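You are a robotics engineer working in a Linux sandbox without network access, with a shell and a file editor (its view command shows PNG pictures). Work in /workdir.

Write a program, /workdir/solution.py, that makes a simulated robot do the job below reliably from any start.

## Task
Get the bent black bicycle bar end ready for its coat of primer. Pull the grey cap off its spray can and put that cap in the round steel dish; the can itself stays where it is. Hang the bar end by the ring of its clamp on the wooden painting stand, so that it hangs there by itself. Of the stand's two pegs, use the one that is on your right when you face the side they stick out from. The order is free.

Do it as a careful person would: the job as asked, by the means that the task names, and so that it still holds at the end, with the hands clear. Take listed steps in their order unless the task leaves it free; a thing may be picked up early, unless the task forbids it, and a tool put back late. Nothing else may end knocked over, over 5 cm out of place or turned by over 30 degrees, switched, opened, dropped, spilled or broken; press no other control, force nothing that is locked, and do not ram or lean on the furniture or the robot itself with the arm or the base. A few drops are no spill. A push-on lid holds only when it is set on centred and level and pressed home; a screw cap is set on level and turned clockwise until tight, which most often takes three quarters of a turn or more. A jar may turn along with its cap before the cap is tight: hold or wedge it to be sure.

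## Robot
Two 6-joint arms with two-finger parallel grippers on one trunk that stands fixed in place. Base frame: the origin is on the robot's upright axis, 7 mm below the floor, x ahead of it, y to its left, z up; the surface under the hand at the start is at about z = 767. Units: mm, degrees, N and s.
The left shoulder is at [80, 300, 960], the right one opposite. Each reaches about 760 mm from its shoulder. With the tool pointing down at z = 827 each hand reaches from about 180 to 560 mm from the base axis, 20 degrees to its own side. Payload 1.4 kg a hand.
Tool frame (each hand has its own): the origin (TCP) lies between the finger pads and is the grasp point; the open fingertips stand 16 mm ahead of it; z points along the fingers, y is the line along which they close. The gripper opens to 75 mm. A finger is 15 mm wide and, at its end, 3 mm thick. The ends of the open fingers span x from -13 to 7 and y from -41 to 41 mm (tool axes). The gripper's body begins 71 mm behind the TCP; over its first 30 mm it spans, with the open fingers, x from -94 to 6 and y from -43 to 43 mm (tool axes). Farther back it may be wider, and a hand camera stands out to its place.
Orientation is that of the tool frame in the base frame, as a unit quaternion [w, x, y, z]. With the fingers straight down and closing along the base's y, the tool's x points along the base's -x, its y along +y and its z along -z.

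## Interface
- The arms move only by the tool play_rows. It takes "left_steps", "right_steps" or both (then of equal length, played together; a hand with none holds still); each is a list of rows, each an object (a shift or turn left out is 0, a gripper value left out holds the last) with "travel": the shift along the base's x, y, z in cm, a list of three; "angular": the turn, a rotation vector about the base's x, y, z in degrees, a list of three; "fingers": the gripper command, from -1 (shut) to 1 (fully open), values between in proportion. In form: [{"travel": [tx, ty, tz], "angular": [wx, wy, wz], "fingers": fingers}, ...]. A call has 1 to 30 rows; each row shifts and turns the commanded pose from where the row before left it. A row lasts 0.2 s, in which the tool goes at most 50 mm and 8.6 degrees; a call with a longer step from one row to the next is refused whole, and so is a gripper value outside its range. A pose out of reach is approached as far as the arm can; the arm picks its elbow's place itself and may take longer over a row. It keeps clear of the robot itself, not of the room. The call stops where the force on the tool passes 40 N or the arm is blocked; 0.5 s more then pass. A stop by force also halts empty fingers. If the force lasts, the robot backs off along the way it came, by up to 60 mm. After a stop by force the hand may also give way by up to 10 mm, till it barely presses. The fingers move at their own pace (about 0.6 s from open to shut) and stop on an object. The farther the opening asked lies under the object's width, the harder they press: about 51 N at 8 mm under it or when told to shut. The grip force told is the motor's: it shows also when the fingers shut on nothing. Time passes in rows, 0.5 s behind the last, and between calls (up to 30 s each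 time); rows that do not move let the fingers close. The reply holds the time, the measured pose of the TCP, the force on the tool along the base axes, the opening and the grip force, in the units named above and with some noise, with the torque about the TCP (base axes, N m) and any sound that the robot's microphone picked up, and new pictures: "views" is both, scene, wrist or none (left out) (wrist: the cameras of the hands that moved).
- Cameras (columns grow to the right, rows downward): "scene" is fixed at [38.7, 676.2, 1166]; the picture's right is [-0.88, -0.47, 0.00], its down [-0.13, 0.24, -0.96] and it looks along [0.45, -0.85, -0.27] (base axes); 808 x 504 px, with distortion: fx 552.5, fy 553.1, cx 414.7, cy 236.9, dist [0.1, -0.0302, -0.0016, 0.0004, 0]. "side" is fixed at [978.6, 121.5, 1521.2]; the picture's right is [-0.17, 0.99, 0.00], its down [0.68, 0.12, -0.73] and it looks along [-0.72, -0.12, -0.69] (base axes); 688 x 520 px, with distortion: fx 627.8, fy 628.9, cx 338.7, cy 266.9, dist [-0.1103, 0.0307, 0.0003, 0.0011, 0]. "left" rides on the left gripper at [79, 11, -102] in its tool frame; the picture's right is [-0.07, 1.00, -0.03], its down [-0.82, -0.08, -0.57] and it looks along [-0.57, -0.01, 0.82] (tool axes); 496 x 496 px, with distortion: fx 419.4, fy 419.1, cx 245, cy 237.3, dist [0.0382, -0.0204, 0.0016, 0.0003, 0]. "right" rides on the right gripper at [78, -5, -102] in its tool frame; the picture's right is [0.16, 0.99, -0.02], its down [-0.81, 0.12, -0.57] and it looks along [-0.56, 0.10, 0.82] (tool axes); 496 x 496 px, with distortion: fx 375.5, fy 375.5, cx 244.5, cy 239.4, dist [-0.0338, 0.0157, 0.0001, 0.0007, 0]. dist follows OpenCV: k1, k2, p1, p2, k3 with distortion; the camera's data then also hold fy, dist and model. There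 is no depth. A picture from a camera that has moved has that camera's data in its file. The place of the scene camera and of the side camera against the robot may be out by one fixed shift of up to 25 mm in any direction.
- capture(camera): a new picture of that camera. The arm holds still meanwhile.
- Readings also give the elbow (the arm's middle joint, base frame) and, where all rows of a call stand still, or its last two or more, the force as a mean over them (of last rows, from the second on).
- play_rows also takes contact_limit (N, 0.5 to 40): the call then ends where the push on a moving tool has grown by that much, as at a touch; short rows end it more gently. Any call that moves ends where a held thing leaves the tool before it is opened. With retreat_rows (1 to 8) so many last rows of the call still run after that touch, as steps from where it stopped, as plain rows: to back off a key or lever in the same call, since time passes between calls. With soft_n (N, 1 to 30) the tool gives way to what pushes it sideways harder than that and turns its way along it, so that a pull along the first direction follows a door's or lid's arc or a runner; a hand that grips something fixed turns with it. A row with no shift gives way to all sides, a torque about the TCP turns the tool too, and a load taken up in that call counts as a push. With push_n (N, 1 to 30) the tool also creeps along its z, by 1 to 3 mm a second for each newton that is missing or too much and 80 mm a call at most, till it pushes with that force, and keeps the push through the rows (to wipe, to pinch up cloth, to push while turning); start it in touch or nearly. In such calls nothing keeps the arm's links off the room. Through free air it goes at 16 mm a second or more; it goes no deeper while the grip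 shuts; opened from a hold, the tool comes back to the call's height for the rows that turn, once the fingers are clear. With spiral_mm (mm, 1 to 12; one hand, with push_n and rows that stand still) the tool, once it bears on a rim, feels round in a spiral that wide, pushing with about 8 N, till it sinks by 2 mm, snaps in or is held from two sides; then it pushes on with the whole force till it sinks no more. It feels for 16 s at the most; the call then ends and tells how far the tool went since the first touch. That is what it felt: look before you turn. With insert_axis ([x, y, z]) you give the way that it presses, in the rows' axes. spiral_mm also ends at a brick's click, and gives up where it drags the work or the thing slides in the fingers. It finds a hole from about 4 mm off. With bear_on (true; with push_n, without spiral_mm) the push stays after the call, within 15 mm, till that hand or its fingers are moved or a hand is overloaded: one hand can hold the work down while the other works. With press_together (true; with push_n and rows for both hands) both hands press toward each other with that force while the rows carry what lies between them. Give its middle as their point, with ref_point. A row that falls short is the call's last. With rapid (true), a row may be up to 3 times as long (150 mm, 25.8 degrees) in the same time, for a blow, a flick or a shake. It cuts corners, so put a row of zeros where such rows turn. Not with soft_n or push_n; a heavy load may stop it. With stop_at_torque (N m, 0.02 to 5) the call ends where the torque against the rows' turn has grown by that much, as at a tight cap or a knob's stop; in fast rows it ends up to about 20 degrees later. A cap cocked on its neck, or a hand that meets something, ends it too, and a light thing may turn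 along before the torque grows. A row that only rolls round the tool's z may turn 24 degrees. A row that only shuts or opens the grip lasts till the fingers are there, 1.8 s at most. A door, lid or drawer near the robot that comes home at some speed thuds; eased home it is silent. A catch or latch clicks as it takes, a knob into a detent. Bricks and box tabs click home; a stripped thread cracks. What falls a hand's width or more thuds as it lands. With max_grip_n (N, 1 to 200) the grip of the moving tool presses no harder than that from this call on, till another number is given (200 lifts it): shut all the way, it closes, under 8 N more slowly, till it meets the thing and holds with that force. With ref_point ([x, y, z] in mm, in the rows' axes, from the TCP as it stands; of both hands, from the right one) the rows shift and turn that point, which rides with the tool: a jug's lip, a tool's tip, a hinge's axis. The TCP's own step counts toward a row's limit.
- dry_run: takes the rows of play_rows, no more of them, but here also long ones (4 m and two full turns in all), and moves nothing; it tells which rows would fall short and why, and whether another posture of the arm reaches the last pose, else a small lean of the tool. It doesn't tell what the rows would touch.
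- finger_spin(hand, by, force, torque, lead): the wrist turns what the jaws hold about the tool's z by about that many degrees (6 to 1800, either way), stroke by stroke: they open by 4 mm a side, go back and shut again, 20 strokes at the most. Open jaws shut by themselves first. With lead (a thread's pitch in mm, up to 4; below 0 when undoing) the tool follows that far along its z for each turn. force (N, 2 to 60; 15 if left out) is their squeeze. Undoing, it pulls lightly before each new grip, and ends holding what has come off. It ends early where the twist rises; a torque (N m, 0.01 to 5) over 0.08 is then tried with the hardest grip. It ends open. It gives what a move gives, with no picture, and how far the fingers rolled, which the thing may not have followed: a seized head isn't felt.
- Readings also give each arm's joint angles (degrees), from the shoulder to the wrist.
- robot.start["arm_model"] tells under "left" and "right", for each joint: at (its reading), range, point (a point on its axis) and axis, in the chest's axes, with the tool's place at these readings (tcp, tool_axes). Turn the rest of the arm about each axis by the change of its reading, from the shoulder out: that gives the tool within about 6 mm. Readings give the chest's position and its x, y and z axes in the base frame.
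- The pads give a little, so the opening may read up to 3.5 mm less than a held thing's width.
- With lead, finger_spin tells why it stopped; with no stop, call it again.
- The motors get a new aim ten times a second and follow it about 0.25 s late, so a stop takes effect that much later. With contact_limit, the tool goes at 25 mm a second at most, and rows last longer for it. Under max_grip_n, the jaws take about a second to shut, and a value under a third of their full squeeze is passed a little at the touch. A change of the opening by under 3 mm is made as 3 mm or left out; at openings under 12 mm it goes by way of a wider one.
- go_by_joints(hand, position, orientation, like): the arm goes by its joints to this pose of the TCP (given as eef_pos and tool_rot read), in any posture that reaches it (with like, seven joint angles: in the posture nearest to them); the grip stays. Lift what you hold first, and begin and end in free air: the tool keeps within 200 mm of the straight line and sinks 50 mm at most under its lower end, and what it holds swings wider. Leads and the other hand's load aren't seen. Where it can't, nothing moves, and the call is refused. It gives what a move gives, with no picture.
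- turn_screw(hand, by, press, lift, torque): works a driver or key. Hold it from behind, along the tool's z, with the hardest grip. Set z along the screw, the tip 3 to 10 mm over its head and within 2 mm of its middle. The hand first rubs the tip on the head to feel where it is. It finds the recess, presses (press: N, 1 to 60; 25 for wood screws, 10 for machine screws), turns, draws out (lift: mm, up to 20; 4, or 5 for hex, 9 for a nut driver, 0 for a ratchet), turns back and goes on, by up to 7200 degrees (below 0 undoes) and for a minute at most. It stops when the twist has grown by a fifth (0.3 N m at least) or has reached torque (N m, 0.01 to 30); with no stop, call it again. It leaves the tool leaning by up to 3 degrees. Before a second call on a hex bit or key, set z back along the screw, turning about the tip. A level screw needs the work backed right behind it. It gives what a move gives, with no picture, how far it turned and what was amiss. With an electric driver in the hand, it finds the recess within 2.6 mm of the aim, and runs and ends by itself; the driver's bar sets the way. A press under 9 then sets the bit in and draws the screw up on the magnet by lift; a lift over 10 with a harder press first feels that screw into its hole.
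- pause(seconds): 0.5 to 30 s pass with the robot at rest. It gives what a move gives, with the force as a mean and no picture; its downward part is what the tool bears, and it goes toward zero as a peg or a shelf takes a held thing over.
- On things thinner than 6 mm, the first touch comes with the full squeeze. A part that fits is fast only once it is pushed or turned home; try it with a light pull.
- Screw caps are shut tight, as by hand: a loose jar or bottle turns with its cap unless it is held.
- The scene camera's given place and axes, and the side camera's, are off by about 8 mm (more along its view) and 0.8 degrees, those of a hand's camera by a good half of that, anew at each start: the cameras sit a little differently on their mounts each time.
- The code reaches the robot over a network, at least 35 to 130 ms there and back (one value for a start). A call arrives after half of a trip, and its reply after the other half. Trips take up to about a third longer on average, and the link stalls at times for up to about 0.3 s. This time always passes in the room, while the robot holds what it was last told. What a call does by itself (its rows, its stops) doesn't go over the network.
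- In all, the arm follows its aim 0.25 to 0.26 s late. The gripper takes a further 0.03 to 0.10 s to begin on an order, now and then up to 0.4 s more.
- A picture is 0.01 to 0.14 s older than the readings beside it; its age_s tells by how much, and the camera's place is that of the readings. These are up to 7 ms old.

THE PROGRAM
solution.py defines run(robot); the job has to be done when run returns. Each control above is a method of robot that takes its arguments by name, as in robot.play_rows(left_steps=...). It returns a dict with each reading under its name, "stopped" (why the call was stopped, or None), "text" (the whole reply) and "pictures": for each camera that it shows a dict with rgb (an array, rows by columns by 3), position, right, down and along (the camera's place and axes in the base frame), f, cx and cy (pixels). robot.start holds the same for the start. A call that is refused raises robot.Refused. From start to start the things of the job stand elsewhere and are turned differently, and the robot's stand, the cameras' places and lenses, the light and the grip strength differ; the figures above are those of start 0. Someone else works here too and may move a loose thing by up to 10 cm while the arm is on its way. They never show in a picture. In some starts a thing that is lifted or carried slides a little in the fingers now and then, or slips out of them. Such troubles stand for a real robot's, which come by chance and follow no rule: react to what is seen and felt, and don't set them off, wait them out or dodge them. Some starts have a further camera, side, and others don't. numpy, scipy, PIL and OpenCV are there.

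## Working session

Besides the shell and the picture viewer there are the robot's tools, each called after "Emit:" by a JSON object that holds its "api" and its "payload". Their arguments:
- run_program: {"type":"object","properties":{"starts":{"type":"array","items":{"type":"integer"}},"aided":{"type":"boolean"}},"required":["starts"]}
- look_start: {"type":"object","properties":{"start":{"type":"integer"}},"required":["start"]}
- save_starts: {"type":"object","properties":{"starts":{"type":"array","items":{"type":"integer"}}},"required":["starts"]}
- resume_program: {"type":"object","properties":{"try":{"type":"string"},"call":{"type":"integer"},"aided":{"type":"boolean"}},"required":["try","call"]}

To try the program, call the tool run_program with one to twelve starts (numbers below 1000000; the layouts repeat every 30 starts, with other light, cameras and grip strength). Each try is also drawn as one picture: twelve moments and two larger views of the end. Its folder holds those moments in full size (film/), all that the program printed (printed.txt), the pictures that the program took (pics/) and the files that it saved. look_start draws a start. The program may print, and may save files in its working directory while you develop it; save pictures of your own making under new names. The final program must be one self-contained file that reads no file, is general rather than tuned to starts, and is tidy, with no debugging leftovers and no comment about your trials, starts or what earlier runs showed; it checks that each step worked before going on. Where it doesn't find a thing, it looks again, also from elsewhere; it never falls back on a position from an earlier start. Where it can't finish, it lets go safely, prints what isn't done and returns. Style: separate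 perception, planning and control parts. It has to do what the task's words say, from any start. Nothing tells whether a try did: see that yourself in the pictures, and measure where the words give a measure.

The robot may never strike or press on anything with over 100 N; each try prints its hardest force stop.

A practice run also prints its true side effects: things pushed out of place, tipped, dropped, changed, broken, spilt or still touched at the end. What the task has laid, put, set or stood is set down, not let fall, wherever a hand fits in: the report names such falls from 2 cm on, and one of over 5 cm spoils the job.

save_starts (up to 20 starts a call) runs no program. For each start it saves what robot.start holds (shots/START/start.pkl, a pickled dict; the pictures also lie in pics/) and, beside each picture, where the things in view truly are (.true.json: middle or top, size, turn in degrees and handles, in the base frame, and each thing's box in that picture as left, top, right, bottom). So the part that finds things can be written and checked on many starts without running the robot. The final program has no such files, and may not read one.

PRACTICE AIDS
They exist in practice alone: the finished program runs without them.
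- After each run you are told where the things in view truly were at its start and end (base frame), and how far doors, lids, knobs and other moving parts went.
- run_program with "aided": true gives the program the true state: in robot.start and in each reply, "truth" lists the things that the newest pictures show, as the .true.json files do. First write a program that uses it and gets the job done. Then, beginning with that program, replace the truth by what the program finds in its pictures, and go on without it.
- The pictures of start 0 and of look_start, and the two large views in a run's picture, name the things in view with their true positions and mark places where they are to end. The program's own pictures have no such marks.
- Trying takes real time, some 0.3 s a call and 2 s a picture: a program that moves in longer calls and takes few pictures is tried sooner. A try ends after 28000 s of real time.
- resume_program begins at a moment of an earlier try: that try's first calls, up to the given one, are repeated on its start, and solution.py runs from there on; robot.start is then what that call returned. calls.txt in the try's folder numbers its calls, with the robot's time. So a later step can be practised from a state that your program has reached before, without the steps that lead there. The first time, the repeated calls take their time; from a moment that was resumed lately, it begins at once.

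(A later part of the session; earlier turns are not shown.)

```bash
cd /workdir && cat src/g_control.py
```

```text
from f_planning import *

# ======================================================================================
# Control: moving the soft arms by their readings.
# ======================================================================================


class Setback(Exception):
    """A step has not worked out."""


class LoadAmiss(Setback):
    """A held thing has to be laid down and taken anew."""


class Arm(Limb):
    """Drives one arm. Its joints are springs with friction, so they are aimed past their goal."""

    SLACK = np.array([0.15, 0.48, 0.37, 0.3, 0.25, 0.25])  # degrees by which a joint trails
    STIFFNESS = np.radians([80, 80, 80, 10, 10, 10])       # N m per degree
    MOST_ROWS = 30

    def __init__(self, robot, hand):
        super().__init__(robot.start["arm_model"][hand], np.array(robot.start["chest position"]))
        self.robot, self.hand, self.partner = robot, hand, None
        self.read(robot.start)
        self.mount = inverse(self.pose) @ camera_pose(robot.start["pictures"][hand])
        self.aim = self.angles     # the joint angles that the motors were last told
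        self.sag = np.zeros(6)     # what is added to them against the weight
        self.trend = np.zeros(6)   # the way, -1 to 1, in which each joint was last going
        self.opening = FULLY_OPEN  # what the fingers were last opened to
        self.way_out = []          # the poses by which the hand gets clear of what it is working on
        self.lost = None           # what has slipped from the fingers, where it was last
        self.heard = ""            # the sounds during the last call

    def read(self, reply):
        axes = Rotation.from_quat(np.roll(reply[f"{self.hand}_tool_rot"], -1)).as_matrix()
        self.angles = self.solve(make_pose(reply[f"{self.hand}_eef_pos"], axes))
        if self.angles is None:
            self.angles = np.array(reply[f"{self.hand}_joint angles"])[self.JOINTS]
        self.width, self.heard = reply[f"{self.hand}_gripper_width"], str(reply.get("heard", ""))

    def rows(self, aims):
        poses = [self.forward(aim)[2] for aim in [self.aim, *aims]]
        return [{"travel": (shift / 10).tolist(), "angular": turn.tolist()}
                for shift, turn in map(difference, poses, poses[1:])]

    def play(self, aims, partner_aims=None, fingers=None, **options):
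        """Makes one call, with a row for each aim, and checks that it ran to its end."""
        moves = {self: aims} if partner_aims is None else {self: aims, self.partner: partner_aims}
        steps = {f"{arm.hand}_steps": arm.rows(way) for arm, way in moves.items()}
        if fingers is not None:
            steps[f"{self.hand}_steps"][0]["fingers"] = fingers
        try:
            reply = self.robot.play_rows(**steps, **options)
        except self.robot.Refused as refusal:
            raise Setback(f"a move of the {self.hand} arm was refused: {refusal}") from refusal
        self.read(reply)
        self.partner.read(reply)
        trouble = reply["stopped"] or next((key for key in reply if "out of reach" in key), None)
        for arm, way in moves.items():
            passed = np.vstack([np.linspace(*pair, 20) for pair in zip([arm.aim, *way], way)])
            arm.aim = passed[length(passed - arm.angles).argmin() if trouble else -1]
            if trouble and "measured" in trouble:
                arm.aim = arm.angles
        for arm in (self, self.partner):
            if arm.load and arm.width < 12:
                arm.lost, arm.load = Thing(arm.load.shape, arm.pose @ arm.load.pose), None
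                arm.way_out = arm.way_out and [arm.pose @ make_pose(-Z * 45)]
                raise Setback(f"the {arm.hand} hand lost what it held")
        if trouble:
            raise Setback(f"the {self.hand} arm did not finish a move: {trouble}")
        return reply

    def paced(self, path, pace):
        """Aims, one for each row, along a path of joint angles: pace mm apart, closer at its ends."""
        poses = [self.forward(node)[2] for node in path]
        spans = np.abs(np.diff(path, axis=0)).max(axis=1) + 1e-6
        strides = spans / [max(length(shift) / pace, length(turn) / min(pace / 4, 5.5), span / 6)
                           for (shift, turn), span in zip(map(difference, poses, poses[1:]), spans)]
        marks, at, aims = np.r_[0, np.cumsum(spans)], 0.0, []
        while at < marks[-1]:
            ahead = strides[(marks[1:] > at) & (marks[:-1] < at + 6)]
            at += min(ahead.min(), 0.15 + 0.6 * at, 0.08 + 0.35 * (marks[-1] - at))
            aims.append(np.array([np.interp(at, marks, joint) for joint in path.T]))
        return aims

    def glide(self, way, pace):
        """Goes through these joint angles, and learns from where it ends how the arm sags."""
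        path, before = [self.aim], self.angles
        for node in np.vstack([steps_between(*pair, 0.5) for pair in zip([self.angles, *way], way)]):
            self.trend = np.clip(self.trend + (node - before) / 0.15, -1, 1)
            path.append(np.clip(node + self.sag + self.SLACK * self.trend, *(self.limits + [0.5, -0.5]).T))
            before = node
        aims = self.paced(np.array(path), pace) + path[-1:]
        for rows in np.array_split(aims, np.ceil(len(aims) / self.MOST_ROWS)):
            self.play(list(rows))
        self.sag = np.clip(self.sag + 0.6 * (way[-1] - self.angles), -1.5, 1.5)

    def move(self, *poses, pace=12.0):
        """Takes the tool through the poses along straight lines."""
        way = [self.angles_for(pose) for pair in zip([self.pose, *poses], poses)
               for pose in interpolate(*pair, 8.0, 3.0)]
        if min(map(self.reserve, way)) < min(0.0, self.reserve(self.angles) - 1):
            raise Setback(f"a pose is out of the {self.hand} arm's reach")
        self.glide(way, pace)

    def miss(self, pose, point=np.zeros(3)):
        """How a point of the tool frame lies from where it would be at the pose."""
        return apply(self.pose, point) - apply(pose, point)

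    def settle(self, pose, point=np.zeros(3), tolerance=1.3):
        """Moves to the pose and corrects till a point of the tool frame is in its place."""
        for _ in range(6):
            self.move(pose, pace=8.0)
            if not tolerance < length(self.miss(pose, point)) < 15:
                break
        if length(self.miss(pose, point)) > 6:
            raise Setback(f"something holds the {self.hand} hand back")

    def nudge(self, pose):
        """Moves slowly to a pose at which the hand may touch something, and so learns no sag from it."""
        sag = self.sag
        self.move(pose, pace=3.0)
        self.sag = sag

    def set_down(self, pose):
        """Lowers the hand to the pose and on till it, or its load, is felt to rest. Tells whether it does."""
        for depth in (5, 10, 15):
            self.nudge(shifted(pose, -Z * depth))
            if self.miss(pose)[2] + depth > 3.5:
                self.trend = np.zeros(6)
                self.glide([self.angles], 3.0)
                return True
        return False

    def straining(self, force, angles):
        """The aim at which the arm, held at these angles, exerts a force at the TCP."""
        return angles + self.sag + self.torques(angles, force) / self.STIFFNESS

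    def relax(self):
        """Stops straining."""
        self.play(list(steps_between(self.aim, self.straining(-Z * 0.5, self.angles), 3.0)))

    def open(self, width=FULLY_OPEN):
        self.load, self.opening = None, width
        if abs(self.width - width) > 3:
            self.play([self.aim] * 4, fingers=2 * width / FULLY_OPEN - 1)

    def close(self, force, width):
        """Shuts the fingers and tells whether they hold something of about that width."""
        self.play([self.aim] * 7, fingers=-1, max_grip_n=force)
        return self.holds(width)

    def holds(self, width):
        return 0.75 * width < self.width < width + 5

    def take_up(self, thing):
        """Notes that the hand holds a thing, which the fingers have centred between them."""
        load = Thing(thing.shape, inverse(self.pose) @ thing.pose)
        self.load = Thing(thing.shape, shifted(load.pose, -Y * gripped_axis(load)[0][1]))

    def withdraw(self):
        """Gets clear of what the hand is working on, and lets go of it unless it is carried."""
        way_out, self.way_out = self.way_out, []
        if not self.load:
            self.open(self.opening)
        if way_out:
            self.move(*way_out, pace=8.0)

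    def picture(self):
        return self.robot.capture(camera=self.hand)["pictures"][self.hand]
```

```bash
cd /workdir && cat src/h_job.py
```

```text
from g_control import *

# ======================================================================================
# The job.
# ======================================================================================

ATTEMPTS = 6
CAN_SQUEEZE, CAP_SQUEEZE, LOOSE_CAP_SQUEEZE, BAR_SQUEEZE = 45, 32, 16, 200  # N
HARDEST_PULL = 38       # N
SHALLOWEST_GRIP = 14.0  # the held tube's axis, along the fingers from the TCP

# The left hand's lookouts (x, y, z, azimuth, tilt); the right hand's are their mirror images.
LOOKOUTS = [(260, 290, 1040, 35, 16), (270, 175, 1035, 28, 14), (300, 170, 1070, -15, 30),
            (240, 140, 1060, -55, 22), (245, 390, 1035, -12, 15)]
FURTHER_LOOKOUTS = [(240, 440, 1035, 55, 14), (290, 380, 1070, 32, 18), (330, 330, 1100, 3, 28),
                    (290, 130, 1040, -38, 9), (300, 240, 1050, -12, 12)]
PARKING = (280, 370, 1060, 15, 15)


def lookout(arm, x, y, z, azimuth, tilt):
    side = np.sign(arm.base[1])
    return make_pose([x, side * y, z], tool_axes(side * azimuth, tilt))


class Worker:
    """Both arms and the scene: safe travel, and looking for things."""

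    def __init__(self, robot):
        self.robot, self.scene = robot, Scene()
        self.things = self.scene.things
        left, right = self.arms = [Arm(robot, hand) for hand in HANDS]
        left.partner, right.partner = right, left

    def space(self, arm):
        return Space(self.scene, arm, arm.partner.bulk(), width=arm.width, load=arm.load)

    def travel(self, arm, pose):
        way = self.space(arm).route(pose)
        if way is None:
            raise Setback(f"there is no free way for the {arm.hand} arm")
        arm.glide(way, 25.0 if arm.load else 35.0)

    def park(self, arm):
        pose = lookout(arm, *PARKING)
        if length(arm.miss(pose)) > 20:
            self.travel(arm, pose)

    def rise(self, arm, height):
        """Lifts the tool straight up to a height, tilting it outward only as far as its reach needs."""
        start, poses, tilt = arm.pose, [], 0.0
        axis = np.cross(bearing(outward(arm, origin(start))), Z)
        for lift in np.arange(15.0, height - start[2, 3] + 15, 15.0):
            for tilt in np.arange(tilt, 45.0, 2.0):
                pose = nudged(start, np.zeros(3), np.r_[Z * lift, axis * tilt])
                if arm.reserve(arm.angles_for(pose)) > 3:
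                    poses.append(pose)
                    break
        if poses:
            arm.move(*poses, pace=25.0)

    def view(self, arm):
        view = HandView(arm.picture(), arm, arm.angles, arm.width)
        view.screens = [*self.things.values(),
                        *(Thing(each.load.shape, each.pose @ each.load.pose) for each in self.arms if each.load)]
        view.balls = np.vstack(arm.partner.balls(arm.partner.angles, arm.partner.width))
        return view

    def view_from(self, arm, pose):
        self.travel(arm, pose)
        arm.open()
        return self.view(arm)

    def follow_load(self, arm):
        """Sees how the load lies in the hand, and gives that view."""
        view = self.view(arm)
        if not track_load(view, arm.load):
            raise LoadAmiss(f"what the {arm.hand} hand holds does not show")
        return view

    def glance(self, arm, name):
        """Corrects a thing's pose from where the arm is; it must not have moved much."""
        before = self.things[name].middle
        if not self.scene.update(self.view(arm), name):
            raise Setback(f"the {name} does not show where it was")
        if length(self.things[name].middle - before) > 20:
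            raise Setback(f"the {name} has moved")

    def inspect(self, name, arms):
        """Takes a good look at a thing with one of these arms. If it is gone, seeks it till two pictures agree."""
        last, tried = self.things.get(name), []
        expected = last or Thing(self.scene.kind(name).shape, make_pose(np.r_[WORK_MIDDLE, 0]))
        for view in itertools.chain(self.close_views(name, last, arms, []) if last else [], self.wide_views(arms)):
            for match in self.scene.sightings(view, name, expected.pose, WORK_HALF)[:3]:
                if any(agree(match, other, 25) for other in tried):
                    continue
                tried.append(match)
                if length(match.middle - expected.middle) > 20:
                    match = self.confirm(name, match, arms, 0.64)
                elif match.support < SURE:
                    match = self.confirm(name, match, arms, 0.53)
                if match:
                    self.things.setdefault(name, expected).pose = match.pose
                    self.scene.refresh(match.view)
                    return expected
        raise Setback(f"the {name} is not to be found")

    def confirm(self, name, match, arms, support):
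        """A match from another side that bears this one out, with that mean support, or None."""
        for view in itertools.islice(self.close_views(name, match, arms, [match.view.eye]), 2):
            for other in self.scene.sightings(view, name, match.pose, 60):
                if length(other.middle - match.middle) < 40 and other.support + match.support > 2 * support:
                    return other
        return None

    def close_views(self, name, thing, arms, eyes):
        """Views of where a thing should be, then of the table there, each from a new side."""
        for pose, arm in itertools.product((thing.pose, self.scene.levelled(name, thing)), arms):
            if arm.partner in arms:
                self.park(arm.partner)
            post = plan_inspection(self.scene, arm, arm.partner.bulk(), Thing(thing.shape, pose), eyes)
            if post is not None:
                view = self.view_from(arm, post)
                eyes.append(view.eye)
                yield view

    def wide_views(self, arms):
        for arm, place in itertools.product(arms, LOOKOUTS + FURTHER_LOOKOUTS):
            if arm.partner in arms:
                self.park(arm.partner)
            if self.space(arm).risk(lookout(arm, *place)) < 0.6:
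                yield self.view_from(arm, lookout(arm, *place))

    def loaded_arm(self):
        return next((arm for arm in self.arms if arm.load), None)

    def take(self, arm, name, grip, opening, squeeze, width):
        """Picks a thing up from the table."""
        thing = self.things[name]
        self.park(arm.partner)
        self.travel(arm, grip.on(thing, 1))
        arm.settle(grip.on(thing, 1), tolerance=3.0)
        self.glance(arm, name)
        arm.open(opening)
        arm.way_out = [grip.on(thing, 1)]
        arm.settle(grip.on(thing, 0.4), tolerance=2.0)
        self.glance(arm, name)
        arm.settle(grip.on(thing, 0.15), tolerance=2.0)
        arm.nudge(grip.on(thing))
        if thing.shape is BAR:
            arm.open(BAR_PARTING)
            arm.set_down(grip.on(thing))
        if not arm.close(squeeze, width):
            raise Setback(f"the fingers missed the {name}")
        arm.take_up(self.things.pop(name))
        arm.withdraw()
        self.follow_load(arm)

    def lay_down(self, arm, name, place):
        """Takes the load to a place, sets it down there and lets go."""
        self.travel(arm, shifted(place, Z * 60) @ inverse(arm.load.pose))
        track_load(self.view(arm), arm.load)
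        pose = place @ inverse(arm.load.pose)
        arm.way_out = [shifted(pose, Z * 65)]
        arm.settle(shifted(pose, Z * 12), tolerance=2.5)
        if not arm.set_down(pose):
            raise Setback(f"the {name} met nothing to rest on")
        self.things[name] = Thing(arm.load.shape, arm.pose @ arm.load.pose)
        arm.load, arm.way_out = None, [shifted(arm.pose, Z * 65)]
        arm.withdraw()

    def get_clear(self, name):
        """Withdraws and parks both hands, the upper one first, and notes where the named thing has fallen."""
        arms = sorted(self.arms, key=lambda arm: -arm.pose[2, 3])
        for arm in arms:
            with suppress(Setback):
                arm.withdraw()
            if arm.lost:
                self.scene.drop(name, arm.lost)
                arm.lost = None
        for arm in 2 * arms:
            with suppress(Setback):
                self.park(arm)

    def empty_hands(self, name):
        """Lays the named thing on the table if it is still held."""
        arm = self.loaded_arm()
        place = arm and cheapest(putting_places(self.scene, arm, name))
        if place:
            with suppress(Setback):
                self.lay_down(arm, name, place.pose)
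            self.get_clear(name)


class Step:
    """A part of the job. Its attempt returns once it is seen to have worked, or raises a Setback."""
    goal, name = "", ""  # what it is to achieve, and the thing that it carries

    def __init__(self, worker):
        self.worker, self.scene, self.things = worker, worker.scene, worker.things


class SurveyStep(Step):
    """Finds the things and the table, and calibrates both arms on them."""
    goal = "finding the things"

    def attempt(self):
        worker, views = self.worker, []
        for arm in worker.arms:
            worker.rise(arm, 1030)
            arm.open()
            worker.park(arm)
        for places in (LOOKOUTS, FURTHER_LOOKOUTS):
            views += [view for arm in worker.arms for view in self.look_round(arm, places)]
            self.scene.survey(views)
            if {*CAN_NAMES, "dish", "stand", "bar end"} <= self.things.keys():
                break
        if "stand" not in self.things:
            raise Setback("the stand is not to be seen")

    def look_round(self, arm, places):
        """Looks from the lookouts; from the first pictures it learns how the camera sits and sees."""
        shots = []
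        for place in places:
            self.worker.travel(arm, lookout(arm, *place))
            shots.append((arm.picture(), arm.angles))
        self.worker.park(arm)
        if arm.table_colour is None:
            arm.mount = calibrate_mount([picture for picture, _ in shots], arm.mount)
        views = [HandView(picture, arm, angles, FULLY_OPEN) for picture, angles in shots]
        arm.table_colour = np.median(np.vstack([view.table_colours() for view in views]), axis=0)
        return views


class CapStep(Step):
    """Pulls the grey cap off its can and puts it in the dish."""
    goal, name = "putting the grey cap in the dish", "cap"
    squeeze = CAP_SQUEEZE

    def attempt(self):
        arm = self.worker.loaded_arm()
        if not arm and "cap" in self.things:
            if self.is_done(self.worker.arms[::-1]):
                return
            arm = self.pick_up()
        arm = arm or self.uncap()
        self.worker.park(arm.partner)
        self.worker.follow_load(arm)
        if self.dish_pose(arm) is None:
            arm = self.hand_over(arm)
        self.put_in_dish(arm)
        if not self.is_done([arm, arm.partner]):
            raise Setback("the cap is not in the dish")

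    def is_done(self, arms):
        cap = self.worker.inspect("cap", arms)
        offset = cap.middle - origin(self.worker.inspect("dish", arms).pose)
        return length(offset[:2]) < 45 and offset[2] < 58

    def uncap(self):
        worker = self.worker
        if "dish" not in self.things:
            worker.inspect("dish", worker.arms[::-1])
        can = worker.inspect("grey can", worker.arms)
        plan = plan_uncapping(self.scene, worker.arms, can, self.things["dish"])
        if not plan:
            raise Setback("the hands cannot both get at the grey can")
        holder, hold, taker, take = plan
        worker.park(taker)
        self.reach_round(holder, hold, can)
        if not holder.close(CAN_SQUEEZE, 2 * CAN_WALL.radius):
            raise Setback("the fingers missed the can")
        self.reach_round(taker, take, can)
        if not taker.close(self.squeeze, 2 * CAP_RADIUS):
            raise Setback("the fingers missed the cap")
        seat = can.pose @ make_pose(Z * CAP_SEAT)
        in_hand = inverse(taker.pose) @ seat
        if not self.pull(holder, taker):
            self.squeeze += 8
            raise Setback("the cap does not come off")
        can.shape = BARE_CAN
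        if not taker.holds(2 * CAP_RADIUS):
            self.things["cap"] = Thing(CAP, seat)
            raise Setback("the cap slipped from the fingers")
        taker.take_up(Thing(CAP, taker.pose @ in_hand))
        taker.withdraw()
        holder.withdraw()
        return taker

    def reach_round(self, arm, grip, can):
        """Brings the open fingers round the can or its cap, steering by the hand's camera."""
        self.worker.travel(arm, grip.on(can, 1))
        arm.open()
        for away in (1, 0.65):
            arm.settle(grip.on(can, away), tolerance=2.5)
            self.worker.glance(arm, "grey can")
            arm.way_out = [grip.on(can, 1)]
        arm.settle(grip.on(can, 0.65), tolerance=1.0)
        arm.move(grip.on(can), pace=5.0)
        if length(arm.miss(grip.on(can))) > 3:
            arm.settle(grip.on(can), tolerance=3.0)

    def pull(self, holder, taker):
        """Pulls the cap up ever harder, with the can pressed down as hard. Tells whether it came off."""
        held, taken, start = holder.angles, taker.angles, taker.pose[2, 3] - holder.pose[2, 3]

        def is_off():
            risen = taker.pose[2, 3] - holder.pose[2, 3] - start
            return "pop" in taker.heard or risen > 25 and taker.holds(2 * CAP_RADIUS)

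        with suppress(Setback):
            for force in np.arange(2.0, HARDEST_PULL, 1.5):
                taker.play([taker.straining(Z * force, taken)] * 2, [holder.straining(-Z * force, held)] * 2)
                if is_off() or not taker.holds(2 * CAP_RADIUS):
                    break
        came_off = is_off()
        if not came_off:
            taker.relax()
        holder.relax()
        return came_off

    def pick_up(self):
        """Takes up the cap where it has come to lie."""
        plan = plan_loose_cap(self.scene, self.worker.arms, self.things["cap"], self.things["dish"])
        if not plan:
            raise Setback("the cap lies out of reach")
        arm, grip = plan
        self.worker.take(arm, "cap", grip, FULLY_OPEN, LOOSE_CAP_SQUEEZE, 2 * CAP_RADIUS)
        return arm

    def hand_over(self, arm):
        """Passes the cap to the other hand by way of the table."""
        place = plan_relay(self.scene, arm, arm.partner, self.things["dish"])
        if not place:
            raise Setback("the dish is out of reach")
        self.worker.lay_down(arm, "cap", place.pose)
        self.worker.park(arm)
        self.worker.inspect("cap", [arm.partner, arm])
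        return self.pick_up()

    def put_in_dish(self, arm):
        def target():
            pose = self.dish_pose(arm)
            if pose is None:
                raise Setback(f"the dish is out of the {arm.hand} arm's reach")
            return pose

        worker, dish = self.worker, self.things["dish"]
        for height in (110, 60):
            before = dish.middle
            worker.travel(arm, shifted(target(), Z * height))
            if not self.scene.update(worker.follow_load(arm), "dish") or length(dish.middle - before) > 9:
                worker.inspect("dish", [arm.partner])
                worker.park(arm.partner)
        worker.lay_down(arm, "cap", target() @ arm.load.pose)

    def dish_pose(self, arm):
        return cheapest(dish_places(self.scene, arm, self.things["dish"], arm.load, arm.pose))


class BarStep(Step):
    """Hangs the bar end by its ring on the stand's right peg."""
    goal, name = "hanging the bar end on the right peg", "bar end"
    detour_cost = 0.35

    def attempt(self):
        worker = self.worker
        arm = worker.loaded_arm()
        if arm:
            worker.inspect("stand", [arm.partner])
        elif self.is_done(worker.arms[::-1]):
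            return
        arm = arm or self.pick_up()
        if arm.load.pose[2, 2] > 0:
            arm = self.turn_over(arm)
        self.hang(arm)
        if not self.is_done([arm.partner, arm]):
            raise Setback("the bar end does not hang on the peg")

    def ring_offset(self):
        """Where the ring was last known to be, in the peg's frame."""
        return apply(inverse(self.things["stand"].pose @ RIGHT_PEG), origin(self.things["bar end"].pose))

    def is_done(self, arms):
        """Whether the bar end, if it has left the hand at the peg, is seen to hang there by itself."""
        if not {"stand", "bar end"} <= self.things.keys() or length(self.ring_offset() - Y * 40) > 55:
            return False
        for arm in arms:
            self.worker.park(arm)
        self.worker.robot.pause(seconds=5)
        self.worker.inspect("stand", arms)
        self.worker.inspect("bar end", arms)
        across, depth, height = self.ring_offset()
        return np.hypot(across, height) < 20 and depth > 0

    def pick_up(self):
        """Takes the bar end so that it can be hung, first laying it down elsewhere if need be."""
        worker = self.worker
        stand = worker.inspect("stand", worker.arms[::-1])
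        arms = worker.arms
        for _ in range(4):
            bar = worker.inspect("bar end", arms)
            plan = plan_bar(self.scene, worker.arms, bar, stand, self.detour_cost)
            if not plan:
                break
            arm, grip, place = plan
            worker.take(arm, "bar end", grip, BAR_OPENING, BAR_SQUEEZE, 2 * TUBE_RADIUS)
            if not place:
                return arm
            worker.lay_down(arm, "bar end", place.pose)
            self.detour_cost += 0.6
            arms = [arm, arm.partner]
        raise Setback("no grip on the bar end lets it reach the peg")

    def turn_over(self, giver):
        """Passes a bar end that lay upside down to the other hand, which takes it from its upper face."""
        worker, taker = self.worker, giver.partner
        plan = plan_passing(self.scene, giver, taker, giver.load, self.things["stand"])
        if not plan:
            raise LoadAmiss("the hands find no room to pass the bar end")
        pose, grip = plan
        worker.park(taker)
        worker.travel(giver, pose)
        worker.follow_load(giver)
        bar = Thing(BAR, giver.pose @ giver.load.pose)
        match = track(worker.view_from(taker, grip.on(bar, 1)), bar, IN_HAND)
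        if match.support > SURE:
            bar.pose = match.pose
        taker.open(BAR_OPENING)
        taker.way_out = [grip.on(bar, 1)]
        for away in (0.5, 0):
            taker.settle(grip.on(bar, away), tolerance=2.5)
        if not taker.close(BAR_SQUEEZE, 2 * TUBE_RADIUS):
            raise Setback("the fingers missed the bar end")
        taker.take_up(bar)
        taker.way_out, giver.load, giver.way_out = [], None, [giver.pose @ make_pose(-Z * 60)]
        giver.withdraw()
        worker.park(giver)
        worker.park(taker)
        worker.follow_load(taker)
        return taker

    def plan(self, arm):
        if gripped_axis(arm.load)[0][2] > SHALLOWEST_GRIP:
            raise LoadAmiss("the bar end has slid to the fingertips")
        hanging = plan_hanging(self.scene, arm, self.things["stand"], arm.load)[1]
        if not hanging:
            raise LoadAmiss("the bar end cannot be hung as it lies in the hand")
        return hanging

    def hang(self, arm):
        worker, stand = self.worker, self.things["stand"]
        view = next(worker.close_views("stand", stand, [arm.partner], []), None)
        if view:
            self.scene.refresh(view)
        worker.park(arm.partner)
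        for _ in range(3):
            hanging, ring = self.plan(arm), origin(arm.load.pose)
            worker.travel(arm, hanging.tool(stand, arm.load, RING_BEFORE))
            worker.follow_load(arm)
            if length(origin(arm.load.pose) - ring) < 8:
                break
        posts = plan_watching(self.scene, arm.partner, arm, stand, hanging)
        if not posts:
            raise LoadAmiss("the free hand cannot get a view of the peg")
        self.line_up(arm, hanging, posts)
        self.thread(arm, hanging, posts)
        self.let_go(arm, hanging)

    def line_up(self, arm, hanging, posts):
        """Brings the ring just before the peg's tip, till it is seen to lie round the peg's axis."""
        def go(depth):
            arm.settle(hanging.tool(self.things["stand"], arm.load, depth), origin(arm.load.pose))

        go(RING_BEFORE)
        self.measure(arm, posts)
        go(RING_BEFORE + 8)
        for allowed in (2.5, 3.0, 3.5, 4.0):
            go(-RING_HALF - 8)
            if self.measure(arm, posts)[0] < allowed:
                return
        raise Setback("the ring does not come in line with the peg")

    def thread(self, arm, hanging, posts):
        """Slides the ring along the peg, watching that it goes freely."""
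        stand = self.things["stand"]
        for depths in ([-RING_HALF, -2], [RING_HALF + 4, hanging.depth]):
            arm.way_out = [hanging.tool(stand, arm.load, RING_BEFORE)]
            for depth in depths:
                pose = hanging.tool(stand, arm.load, depth)
                arm.move(pose, pace=4.0)
                if length(arm.miss(pose, origin(arm.load.pose))) > 8:
                    raise Setback("the ring does not slide along the peg")
            aside, reached = self.measure(arm, posts)
            if aside > PEG_PLAY + 5 or reached < depths[-1] - 8:
                raise Setback("the ring has missed the peg")

    def let_go(self, arm, hanging):
        """Turns the bar end towards the plumb, lowers its ring onto the peg and leaves it there."""
        def tool(swing):
            return hanging.tool(self.things["stand"], arm.load, hanging.depth, swing)

        for swing in np.arange(hanging.threading - 10, hanging.parting - 1, -10):
            arm.way_out.insert(0, tool(swing + 10))
            arm.move(tool(swing), pace=8.0)
        arm.nudge(shifted(tool(hanging.parting), -Z * PEG_PLAY))
        self.things["bar end"] = Thing(BAR, ring_on_peg(self.things["stand"], hanging.depth, 0))
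        arm.load, arm.way_out = None, [arm.pose @ make_pose(hanging.leaving)]
        arm.withdraw()

    def measure(self, arm, posts):
        """Looks from the other hand's posts how far the ring is from the peg's axis, and how far along it."""
        worker, stand, watcher, views = self.worker, self.things["stand"], arm.partner, []
        for post in sorted(posts, key=lambda post: length(watcher.miss(post))):
            if length(watcher.miss(post)) > 15:
                worker.travel(watcher, post)
            views.append(worker.view(watcher))
        if not relate_ring_to_peg(worker.follow_load(arm), views, arm.load, stand):
            raise Setback("ring and peg do not show")
        ring = apply(inverse(stand.pose @ RIGHT_PEG) @ arm.pose, origin(arm.load.pose))
        return length(ring[[0, 2]]), ring[1]


def carry_out(worker, step):
    """Attempts a step till it has worked, getting clear after each setback. Tells whether it has."""
    for _ in range(ATTEMPTS):
        try:
            step.attempt()
            return True
        except Setback as setback:
            print(f"Setback in {step.goal}: {setback}.")
            worker.get_clear(step.name)
            if isinstance(setback, LoadAmiss):
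                worker.empty_hands(step.name)
    worker.empty_hands(step.name)
    return False


def run(robot):
    worker = Worker(robot)
    steps = [CapStep(worker), BarStep(worker)]
    surveyed = carry_out(worker, SurveyStep(worker))
    undone = [step.goal for step in steps if not (surveyed and not worker.loaded_arm() and carry_out(worker, step))]
    for arm in worker.arms:
        with suppress(Setback):
            worker.park(arm)
    print("Not done: " + "; ".join(undone) + "." if undone else "The job is done.")
```

```bash
cd /workdir/dev && cat lag.py && python3 lag.py ../runs/022_start172 140 166
```

```text
"""lag.py RUN a b : per call, the tracking miss and the least true gaps along the commanded rows"""
from tplan import *
import pickle,re
np.set_printoptions(suppress=True,precision=0,linewidth=190)
d=sys.argv[1]; a,b=map(int,sys.argv[2:4]); st,calls=pickle.load(open(d+'/calls.pkl','rb')); s=int(d.split('start')[-1].strip('/'))
sc=true_things(truth(s%30)); cal=[l for l in open(d+'/log.txt') if l.startswith('CAL')][0]; n=np.array(re.findall(r'-?\d+\.?\d*',cal),float)
for t in sc.things.values(): t.pose=shifted(t.pose,Z*(n[0]-sc.table))
del sc.things['bar']
def rd(r,h): return make_pose(r[h+'_eef_pos'],Rotation.from_quat(np.roll(r[h+'_tool_rot'],-1)).as_matrix())
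L={h:Limb(st['arm_model'][h],np.array(st['chest position'])) for h in HANDS}; cmd={h:rd(st,h) for h in HANDS}
L['left'].errors=n[1:7],n[7:10]; L['right'].errors=n[10:16],n[16:19]
for i,(nm,kw,r,_) in enumerate(calls,1):
    for h in HANDS:
        rows=kw.get(h+'_steps'); g=[]
        if not rows: continue
        for j,row in enumerate(rows):
            cmd[h]=make_pose(origin(cmd[h])+10*np.array(row['travel']),rotation(row['angular'])@cmd[h][:3,:3])
            if a<=i<=b:
                parts=L[h].balls(L[h].solve(cmd[h]),r[h+'_gripper_width'])
                g+=[(round(t.gap(p)),k,'THU'[pi],j) for k,t in sc.things.items() for pi,p in enumerate(parts)]
        if a<=i<=b: print(i,h[0],len(rows),'t%d'%r['time_s'],origin(rd(r,h)),'lag',*difference(cmd[h],rd(r,h)),'w',r[h+'_gripper_width'],min(g),r['stopped'] or '',r.get('heard',''))
141 l 27 t417 [ 278.  369. 1058.] lag [ 35. -12.  61.] [  5.  -7. -14.] w 75.0 (26, 'can', 'T', 0)  Traceback (most recent call last):
  File "/workdir/dev/lag.py", line 19, in <module>
    parts=L[h].balls(L[h].solve(cmd[h]),r[h+'_gripper_width'])
  File "/workdir/src/c_things.py", line 140, in balls
    points, axes, tool = self.forward(angles + offsets)
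                                      ~~~~~~~^~~~~~~~~
TypeError: unsupported operand type(s) for +: 'NoneType' and 'float'
```

```bash
cd /workdir/dev && cat replay.py && cat hooks.py && grep -v "^  " ../runs/022_start172/log.txt | tail -60 | cut -c1-200
```

```text
"""python3 replay.py RUN : replays the recorded replies into the current dev build (stops where they end or differ)."""
import sys,os,pickle,runpy,numpy as np
class Out(BaseException): pass
class Fake:
    class Refused(Exception): pass
    def __init__(s,d,upto=10**9): s.start,s.calls=pickle.load(open(d+'/calls.pkl','rb')); s.i=0; s.upto=upto
    def __getattr__(s,n):
        def f(**kw):
            if s.i>=min(len(s.calls),s.upto): raise Out('end')
            m,k,r,_=s.calls[s.i]
            if m!=n or set(k)!=set(kw) or k.get('camera')!=kw.get('camera'): raise Out('differs at %d: %s %s'%(s.i,m,n))
            s.i+=1; return r
        return f
def replay(d,upto=10**9,sol='/workdir/solution.py'):
    d=os.path.abspath(d); os.makedirs('/tmp/rp',exist_ok=True); os.system('rm -f /tmp/rp/*'); os.chdir('/tmp/rp')
    g={'__name__':'sol'}; import types; m=types.ModuleType('sol'); sys.modules['sol']=m; exec(compile(open(sol).read(),sol,'exec'),m.__dict__)
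    m.Rec.save=lambda s:None
    try: m.run(Fake(d,upto))
    except Out as e: print('replay:',e)
    return m
if __name__=='__main__':
    replay(sys.argv[1]); os.system("sed -n '/%s/,$p' /tmp/rp/log.txt | cut -c1-220"%(sys.argv[2] if sys.argv[2:] else 'PLAN'))
import traceback
_run=run; G={}; PICS=[]
def draw(view,items,k=1,gamma=.7):
    im=(255*(np.clip(view.rgb[...,::-1],0,255)/255)**gamma).astype(np.uint8).copy()
    for m in items:
        pts,px,_=view.outline(m.shape,m.pose); ok=view.sees(m.shape,apply(m.pose,pts))
        for u in px[ok]: cv2.circle(im,tuple(np.round(u*16).astype(int)),12,(0,255,0),-1,cv2.LINE_AA,4)
    return im[::-1,::-1].copy()
def pic(tag,view,items):
    PICS.append(tag); cv2.imwrite('v%02d_%s.jpg'%(len(PICS),tag.replace(' ','')),draw(view,items)); return 'v%02d'%len(PICS)
def wrapm(cls,name,after=None,before=None):
    f=getattr(cls,name)
    def g(*a,**k):
        t=_time.process_time(); b=before(*a,**k) if before else None
        r=f(*a,**k)
        if after: after(r,b,*a,**k)
        if _time.process_time()-t>3 and not before: say('   slow',name,round(_time.process_time()-t))
        return r
    setattr(cls,name,g)
class _NS:
    def __getattr__(s,n): return globals()[n]
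    def __setattr__(s,n,v): globals()[n]=v
NS=_NS()
nc=lambda:'#%d'%len(G['r'].calls)
def tiltof(P): return round(float(np.degrees(np.arccos(np.clip(abs(P[2,2]),0,1)))),1)
wrapm(Scene,'elect',lambda r,b,s,vs,n,c:say(' elect',n,len(r),'%.2f'%sum(m.seen*(m.support-.45) for m in r)))
def _sv(r,b,s,vs):
    say(*[' find '+v.limb.hand[0]+' '+pic('find',v,s.things.values()) for v in vs[-10:]])
    say('CAL table %.1f'%s.table,*[np.r_[a.errors] for a in G['w'].arms],'\n  ',*['%s %d,%d'%(n[:4],*origin(t.pose)[:2].round()) for n,t in s.things.items()])
wrapm(Scene,'survey',_sv)
wrapm(NS,'plan_relay',lambda r,b,*a:say('WARN relay',r and r.middle))
def _upd(r,b,s,v,n,P,within):
    m=r[0] if r else Match(v,s.kind(n).shape,P); say(nc(),'see',v.limb.hand[0],n,bool(r),'%.2f/%.2f'%(m.support,m.seen),origin(m.pose),'d',m.middle-apply(P,m.shape.middle),'tilt',tiltof(m.pose),pic(n,v,[m]),'confirm'*(within==60))
wrapm(Scene,'sightings',_upd)
wrapm(BarStep,'turn_over',None,lambda s,a:say('WARN turn over'))
def _tl(r,b,v,l):
    m=Match(v,l.shape,v.tool@l.pose); say(nc(),'load %.2f/%.2f'%(m.support,m.seen),*difference(b,l.pose),'z%.1f'%gripped_axis(l)[0][2],pic('load',v,[m]))
wrapm(NS,'track_load',_tl,lambda v,l:l.pose)
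def _rel(r,b,o,vs,load,stand):
    B=o.tool@load.pose; out=[]
    for v in [o]+vs:
        ms=[Match(v,BAR,B),Match(v,STAND,stand.pose)] if v is o else [track(v,Thing(BAR,B),ELSEWHERE),track(v,stand,ELSEWHERE*[1,1,1,.3,.3,.3])]
        out+=[pic('rel',v,ms)]+['%.2f/%.2f'%(m.support,m.seen) for m in ms]
    say(nc(),'REL',r,'ring',apply(inverse(stand.pose@RIGHT_PEG),origin(B)),'dload',*difference(b[0],load.pose),'dpeg',difference(b[1]@RIGHT_PEG,stand.pose@RIGHT_PEG)[0],*out)
    T=G['r'].T
    if 'pinch bolt' in T and 'right dowel' in T:
        A=stand.pose[:3,:3]; say('    truth-est bolt-dowel',(np.subtract(T['pinch bolt']['centre'],T['right dowel']['top'])-(apply(B,[-21.3,0,3.5])-apply(stand.pose,[70,0,260])))@A)
wrapm(NS,'relate_ring_to_peg',_rel,lambda o,vs,load,stand:(load.pose,stand.pose))
def _play(r,b,a,*x,**k):
    if r.get('heard'): say(nc(),'HEARD',r['heard'],r[a.hand+'_force'])
wrapm(Arm,'play',_play)
wrapm(Arm,'settle',lambda r,b,a,P,point=np.zeros(3),tolerance=0:say('   settle',a.hand[0],len(G['r'].calls)-b,a.miss(P,point)),lambda *a,**k:len(G['r'].calls))
wrapm(Arm,'move',lambda r,b,a,*P,pace=12:(pace<6 or length(a.miss(P[-1]))>6) and say('   move',a.hand[0],a.miss(P[-1],origin(a.load.pose) if a.load else np.zeros(3))))
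wrapm(Arm,'close',lambda r,b,a,f,w:say(nc(),'CLOSE',a.hand[0],a.width,origin(a.pose)))
wrapm(Arm,'straining',lambda r,b,a,f,q:f[2]>0 and say('   pull',f[2],origin(a.pose),origin(a.partner.pose)))
wrapm(NS,'plan_uncapping',lambda r,b,*a:r and say('PLAN cap holder',r[0].hand,[(round(heading(g.pose[:,2])),tiltof(g.pose)) for g in r[1::2]]))
wrapm(NS,'plan_bar',lambda r,b,*a:r and say('PLAN bar',r[0].hand,origin(r[1].pose),'lean,tilt',np.degrees(np.arcsin(r[1].pose[2,[1,0]]))*[1,-1],'via',r[2] and r[2].middle))
wrapm(NS,'plan_watching',lambda r,b,sc,l,h,st,H:say('PLAN',H.threading,H.parting,H.twist,H.depth,r and [apply(inverse(st.pose@RIGHT_PEG)@p,origin(l.mount)) for p in r]))
wrapm(Space,'route')
wrapm(Worker,'__init__',lambda r,b,w,robot:G.update(w=w))
_si=Setback.__init__
Setback.__init__=lambda s,*a:(_si(s,*a),say(nc(),'SETBACK',*a))[0]
def run(robot):
    G['r']=r=Rec(robot)
    try: _run(r); say('END',nc(),round(_time.process_time()))
    except Exception as e: say(traceback.format_exc(limit=-3)); print('EXC',repr(e)[:150])
    r.save()
#44 see r grey can True 0.71/0.31 [448.6  70.5 764.9] d [-0.5  0.6 -0.1] tilt 0.4 v15 
#51 CLOSE r 63.2 [449.5  68.  948.7]
#59 SETBACK the right arm did not finish a move: stopped in row 2 (right hand): the arm was blocked; the commanded pose is now the measured one
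#66 load 0.77/0.63 [ 0.5  0.1 -0.8] [-0.3  1.3  0.3] z3.7 v16
#68 load 0.78/0.63 [0. 0. 0.] [-0.  0. -0.] z3.7 v17
#68 see r dish False 0.47/0.14 [ 416.  -223.9  759.6] d [0. 0. 0.] tilt 0.0 v18 
#70 see l dish True 0.75/1.00 [ 415.3 -235.3  766.4] d [ -0.8 -10.3   6.7] tilt 1.4 v19 
#73 load 0.75/0.63 [ 0. -0.  0.] [-0. -0. -0.] z3.7 v20
#73 see r dish False 0.17/0.21 [ 415.3 -235.3  766.4] d [0. 0. 0.] tilt 1.4 v21 
#75 see l dish True 0.77/0.82 [ 414.6 -234.2  766.9] d [-0.4  1.1  0.6] tilt 1.5 v22 
#78 load 0.76/0.63 [0. 0. 0.] [-0.  0. -0.] z3.7 v23
#86 see r cap True 0.87/0.56 [ 422.1 -233.3  796.7] d [-0.4 -1.7 -2.2] tilt 0.6 v24 
#88 see r dish True 0.84/0.82 [ 416.3 -224.3  760.9] d [ 1.4  8.8 -6. ] tilt 0.2 v25 
#90 see r stand True 0.80/0.59 [787.6 -67.3 761.6] d [2.6 1.7 2. ] tilt 0.3 v26 
#93 see l bar end True 0.69/1.00 [635.1 189.6 774.6] d [ 1.3 -1.3 -2. ] tilt 2.5 v27 
PLAN bar left [140.  -41.2   5.9] lean,tilt [ 0. 28.] via [ 485.  -105.   771.6]
#96 see l bar end True 0.72/0.92 [632.8 192.9 778.1] d [-2.2  4.   4.7] tilt 5.6 v28 
#100 see l bar end True 0.69/0.84 [635.9 187.5 775.7] d [ 2.9 -6.8 -4.1] tilt 2.9 v29 
#106 CLOSE l 21.0 [499.7 228.1 779.1]
#108 load 0.77/0.71 [ 1.6 -1.8 -2.1] [-0.8  2.1  1.5] z8.2 v30
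#111 load 0.72/0.71 [-0. -0. -0.] [-0. -0. -0.] z8.2 v31
#119 see l bar end True 0.67/1.00 [ 564.3 -118.7  778.3] d [ 4.6 -0.8 -7. ] tilt 2.5 v32 
PLAN bar right [140.  -41.2   5.8] lean,tilt [ 0. 14.] via None
#125 see r bar end True 0.82/0.47 [ 560.9 -109.5  779.9] d [-3.3 10.   1.7] tilt 2.4 v33 
#128 see r bar end True 0.78/0.51 [ 562.  -106.5  777.7] d [0.9 1.6 0.1] tilt 1.4 v34 
#136 CLOSE r 21.2 [424.8 -64.6 780.8]
#138 load 0.82/0.27 [-2.7 -2.6 -0.6] [-2.2  1.   1.6] z5.0 v35
#144 load 0.73/0.27 [-0.  0.  0.] [-0.  0.  0.] z5.0 v36
PLAN 0 0 0 45 [array([ 256.4, -146.4,  -12.9]), array([  72.2, -234. ,  -69. ])]
#155 load 0.83/0.27 [0.6 0.8 0.3] [-0.6  0.5 -0.2] z5.3 v37
#155 REL 2 ring [ -3.4 -44.5  -6.6] dload [-1.2  0.9  0.9] [ 1.1 -1.4 -0.5] dpeg [-1.6 -3.3  5.8] v38 0.70/0.29 0.80/0.13 v39 0.79/0.64 0.71/0.36 v40 0.73/0.57 0.71/0.35
#161 SETBACK something holds the right hand back
#167 see l stand True 0.72/0.82 [786.7 -74.8 763.4] d [ 1.1 -2.7 -3.5] tilt 0.8 v41 
#173 load 0.86/0.27 [ 1.5 -0.7 -0.7] [-0.9  1.4  0.3] z5.1 v42
PLAN 10 10 0 45 [array([ 177. , -177.3,  -13.4]), array([  70.4, -235.4,  -66.5])]
#185 load 0.84/0.27 [0. 0. 0.] [-0.  0. -0.] z5.1 v43
#185 REL 2 ring [ -3.9 -38.   -7.4] dload [-0.2  0.2  1.5] [ 0.9 -0.4 -0.3] dpeg [-2.8  3.2  2.1] v44 0.80/0.28 0.75/0.18 v45 0.67/0.55 0.70/0.36 v46 0.70/0.58 0.63/0.30
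#191 SETBACK something holds the right hand back
#196 see l stand True 0.72/0.80 [786.5 -74.2 762.7] d [ 2.  -4.1 -3.3] tilt 0.6 v47 
#202 load 0.79/0.28 [-0.  0.  0.] [-0. -0.  0.] z5.8 v48
PLAN 10 10 0 45 [array([ 176.8, -177.5,  -14.2]), array([  70. , -235.3,  -67.2])]
#208 SETBACK something holds the right hand back
#212 see l stand True 0.71/0.81 [786.9 -75.2 763.2] d [ 0.3 -0.7  0.5] tilt 0.7 v49 
#218 load 0.80/0.28 [ 0.  0. -0.] [-0.  0. -0.] z5.8 v50
PLAN 10 10 0 45 [array([ 176.7, -177.6,  -14. ]), array([  69.8, -235.5,  -66.8])]
#230 load 0.80/0.28 [0. 0. 0.] [ 0.  0. -0.] z5.8 v51
#230 REL 2 ring [ -3.8 -36.6  -6.1] dload [-0.1  0.4  0.8] [ 0.5 -0.3 -0.3] dpeg [-4.1  3.9  1.9] v52 0.75/0.29 0.74/0.18 v53 0.69/0.55 0.70/0.36 v54 0.72/0.59 0.63/0.29
#242 SETBACK something holds the right hand back
#247 see l stand True 0.71/0.81 [786.4 -75.  762.7] d [ 2.7 -5.2 -3. ] tilt 0.7 v55 
#253 load 0.84/0.28 [ 0.7 -0.5 -1.1] [-1.2  1.1  0.5] z5.2 v56
PLAN 10 10 0 54 [array([ 176.8, -177.5,  -14.4]), array([  70. , -235.3,  -67.3])]
#259 SETBACK something holds the right hand back
#263 see l stand True 0.71/0.80 [786.5 -74.6 762.7] d [ 0.3  0.2 -0. ] tilt 0.6 v57 
#269 load 0.83/0.28 [-0.  0.  0.] [ 0. -0. -0.] z5.2 v58
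PLAN 10 10 0 45 [array([ 176.4, -177.9,  -14.9]), array([  69.3, -235.4,  -67.7])]
#281 load 0.81/0.28 [0. 0. 0.] [0. 0. 0.] z5.2 v59
#281 REL 2 ring [ -4.6 -36.9  -5.8] dload [-1.5  1.1  2.4] [ 1.3 -1.5 -0.8] dpeg [-3.1  2.6  3.2] v60 0.66/0.30 0.74/0.18 v61 0.63/0.57 0.71/0.36 v62 0.72/0.58 0.67/0.31
#293 SETBACK something holds the right hand back
#299 load 0.80/0.28 [ 1.7 -1.  -1.7] [-0.8  1.5  0.7] z5.1 v63
END #305 89
```

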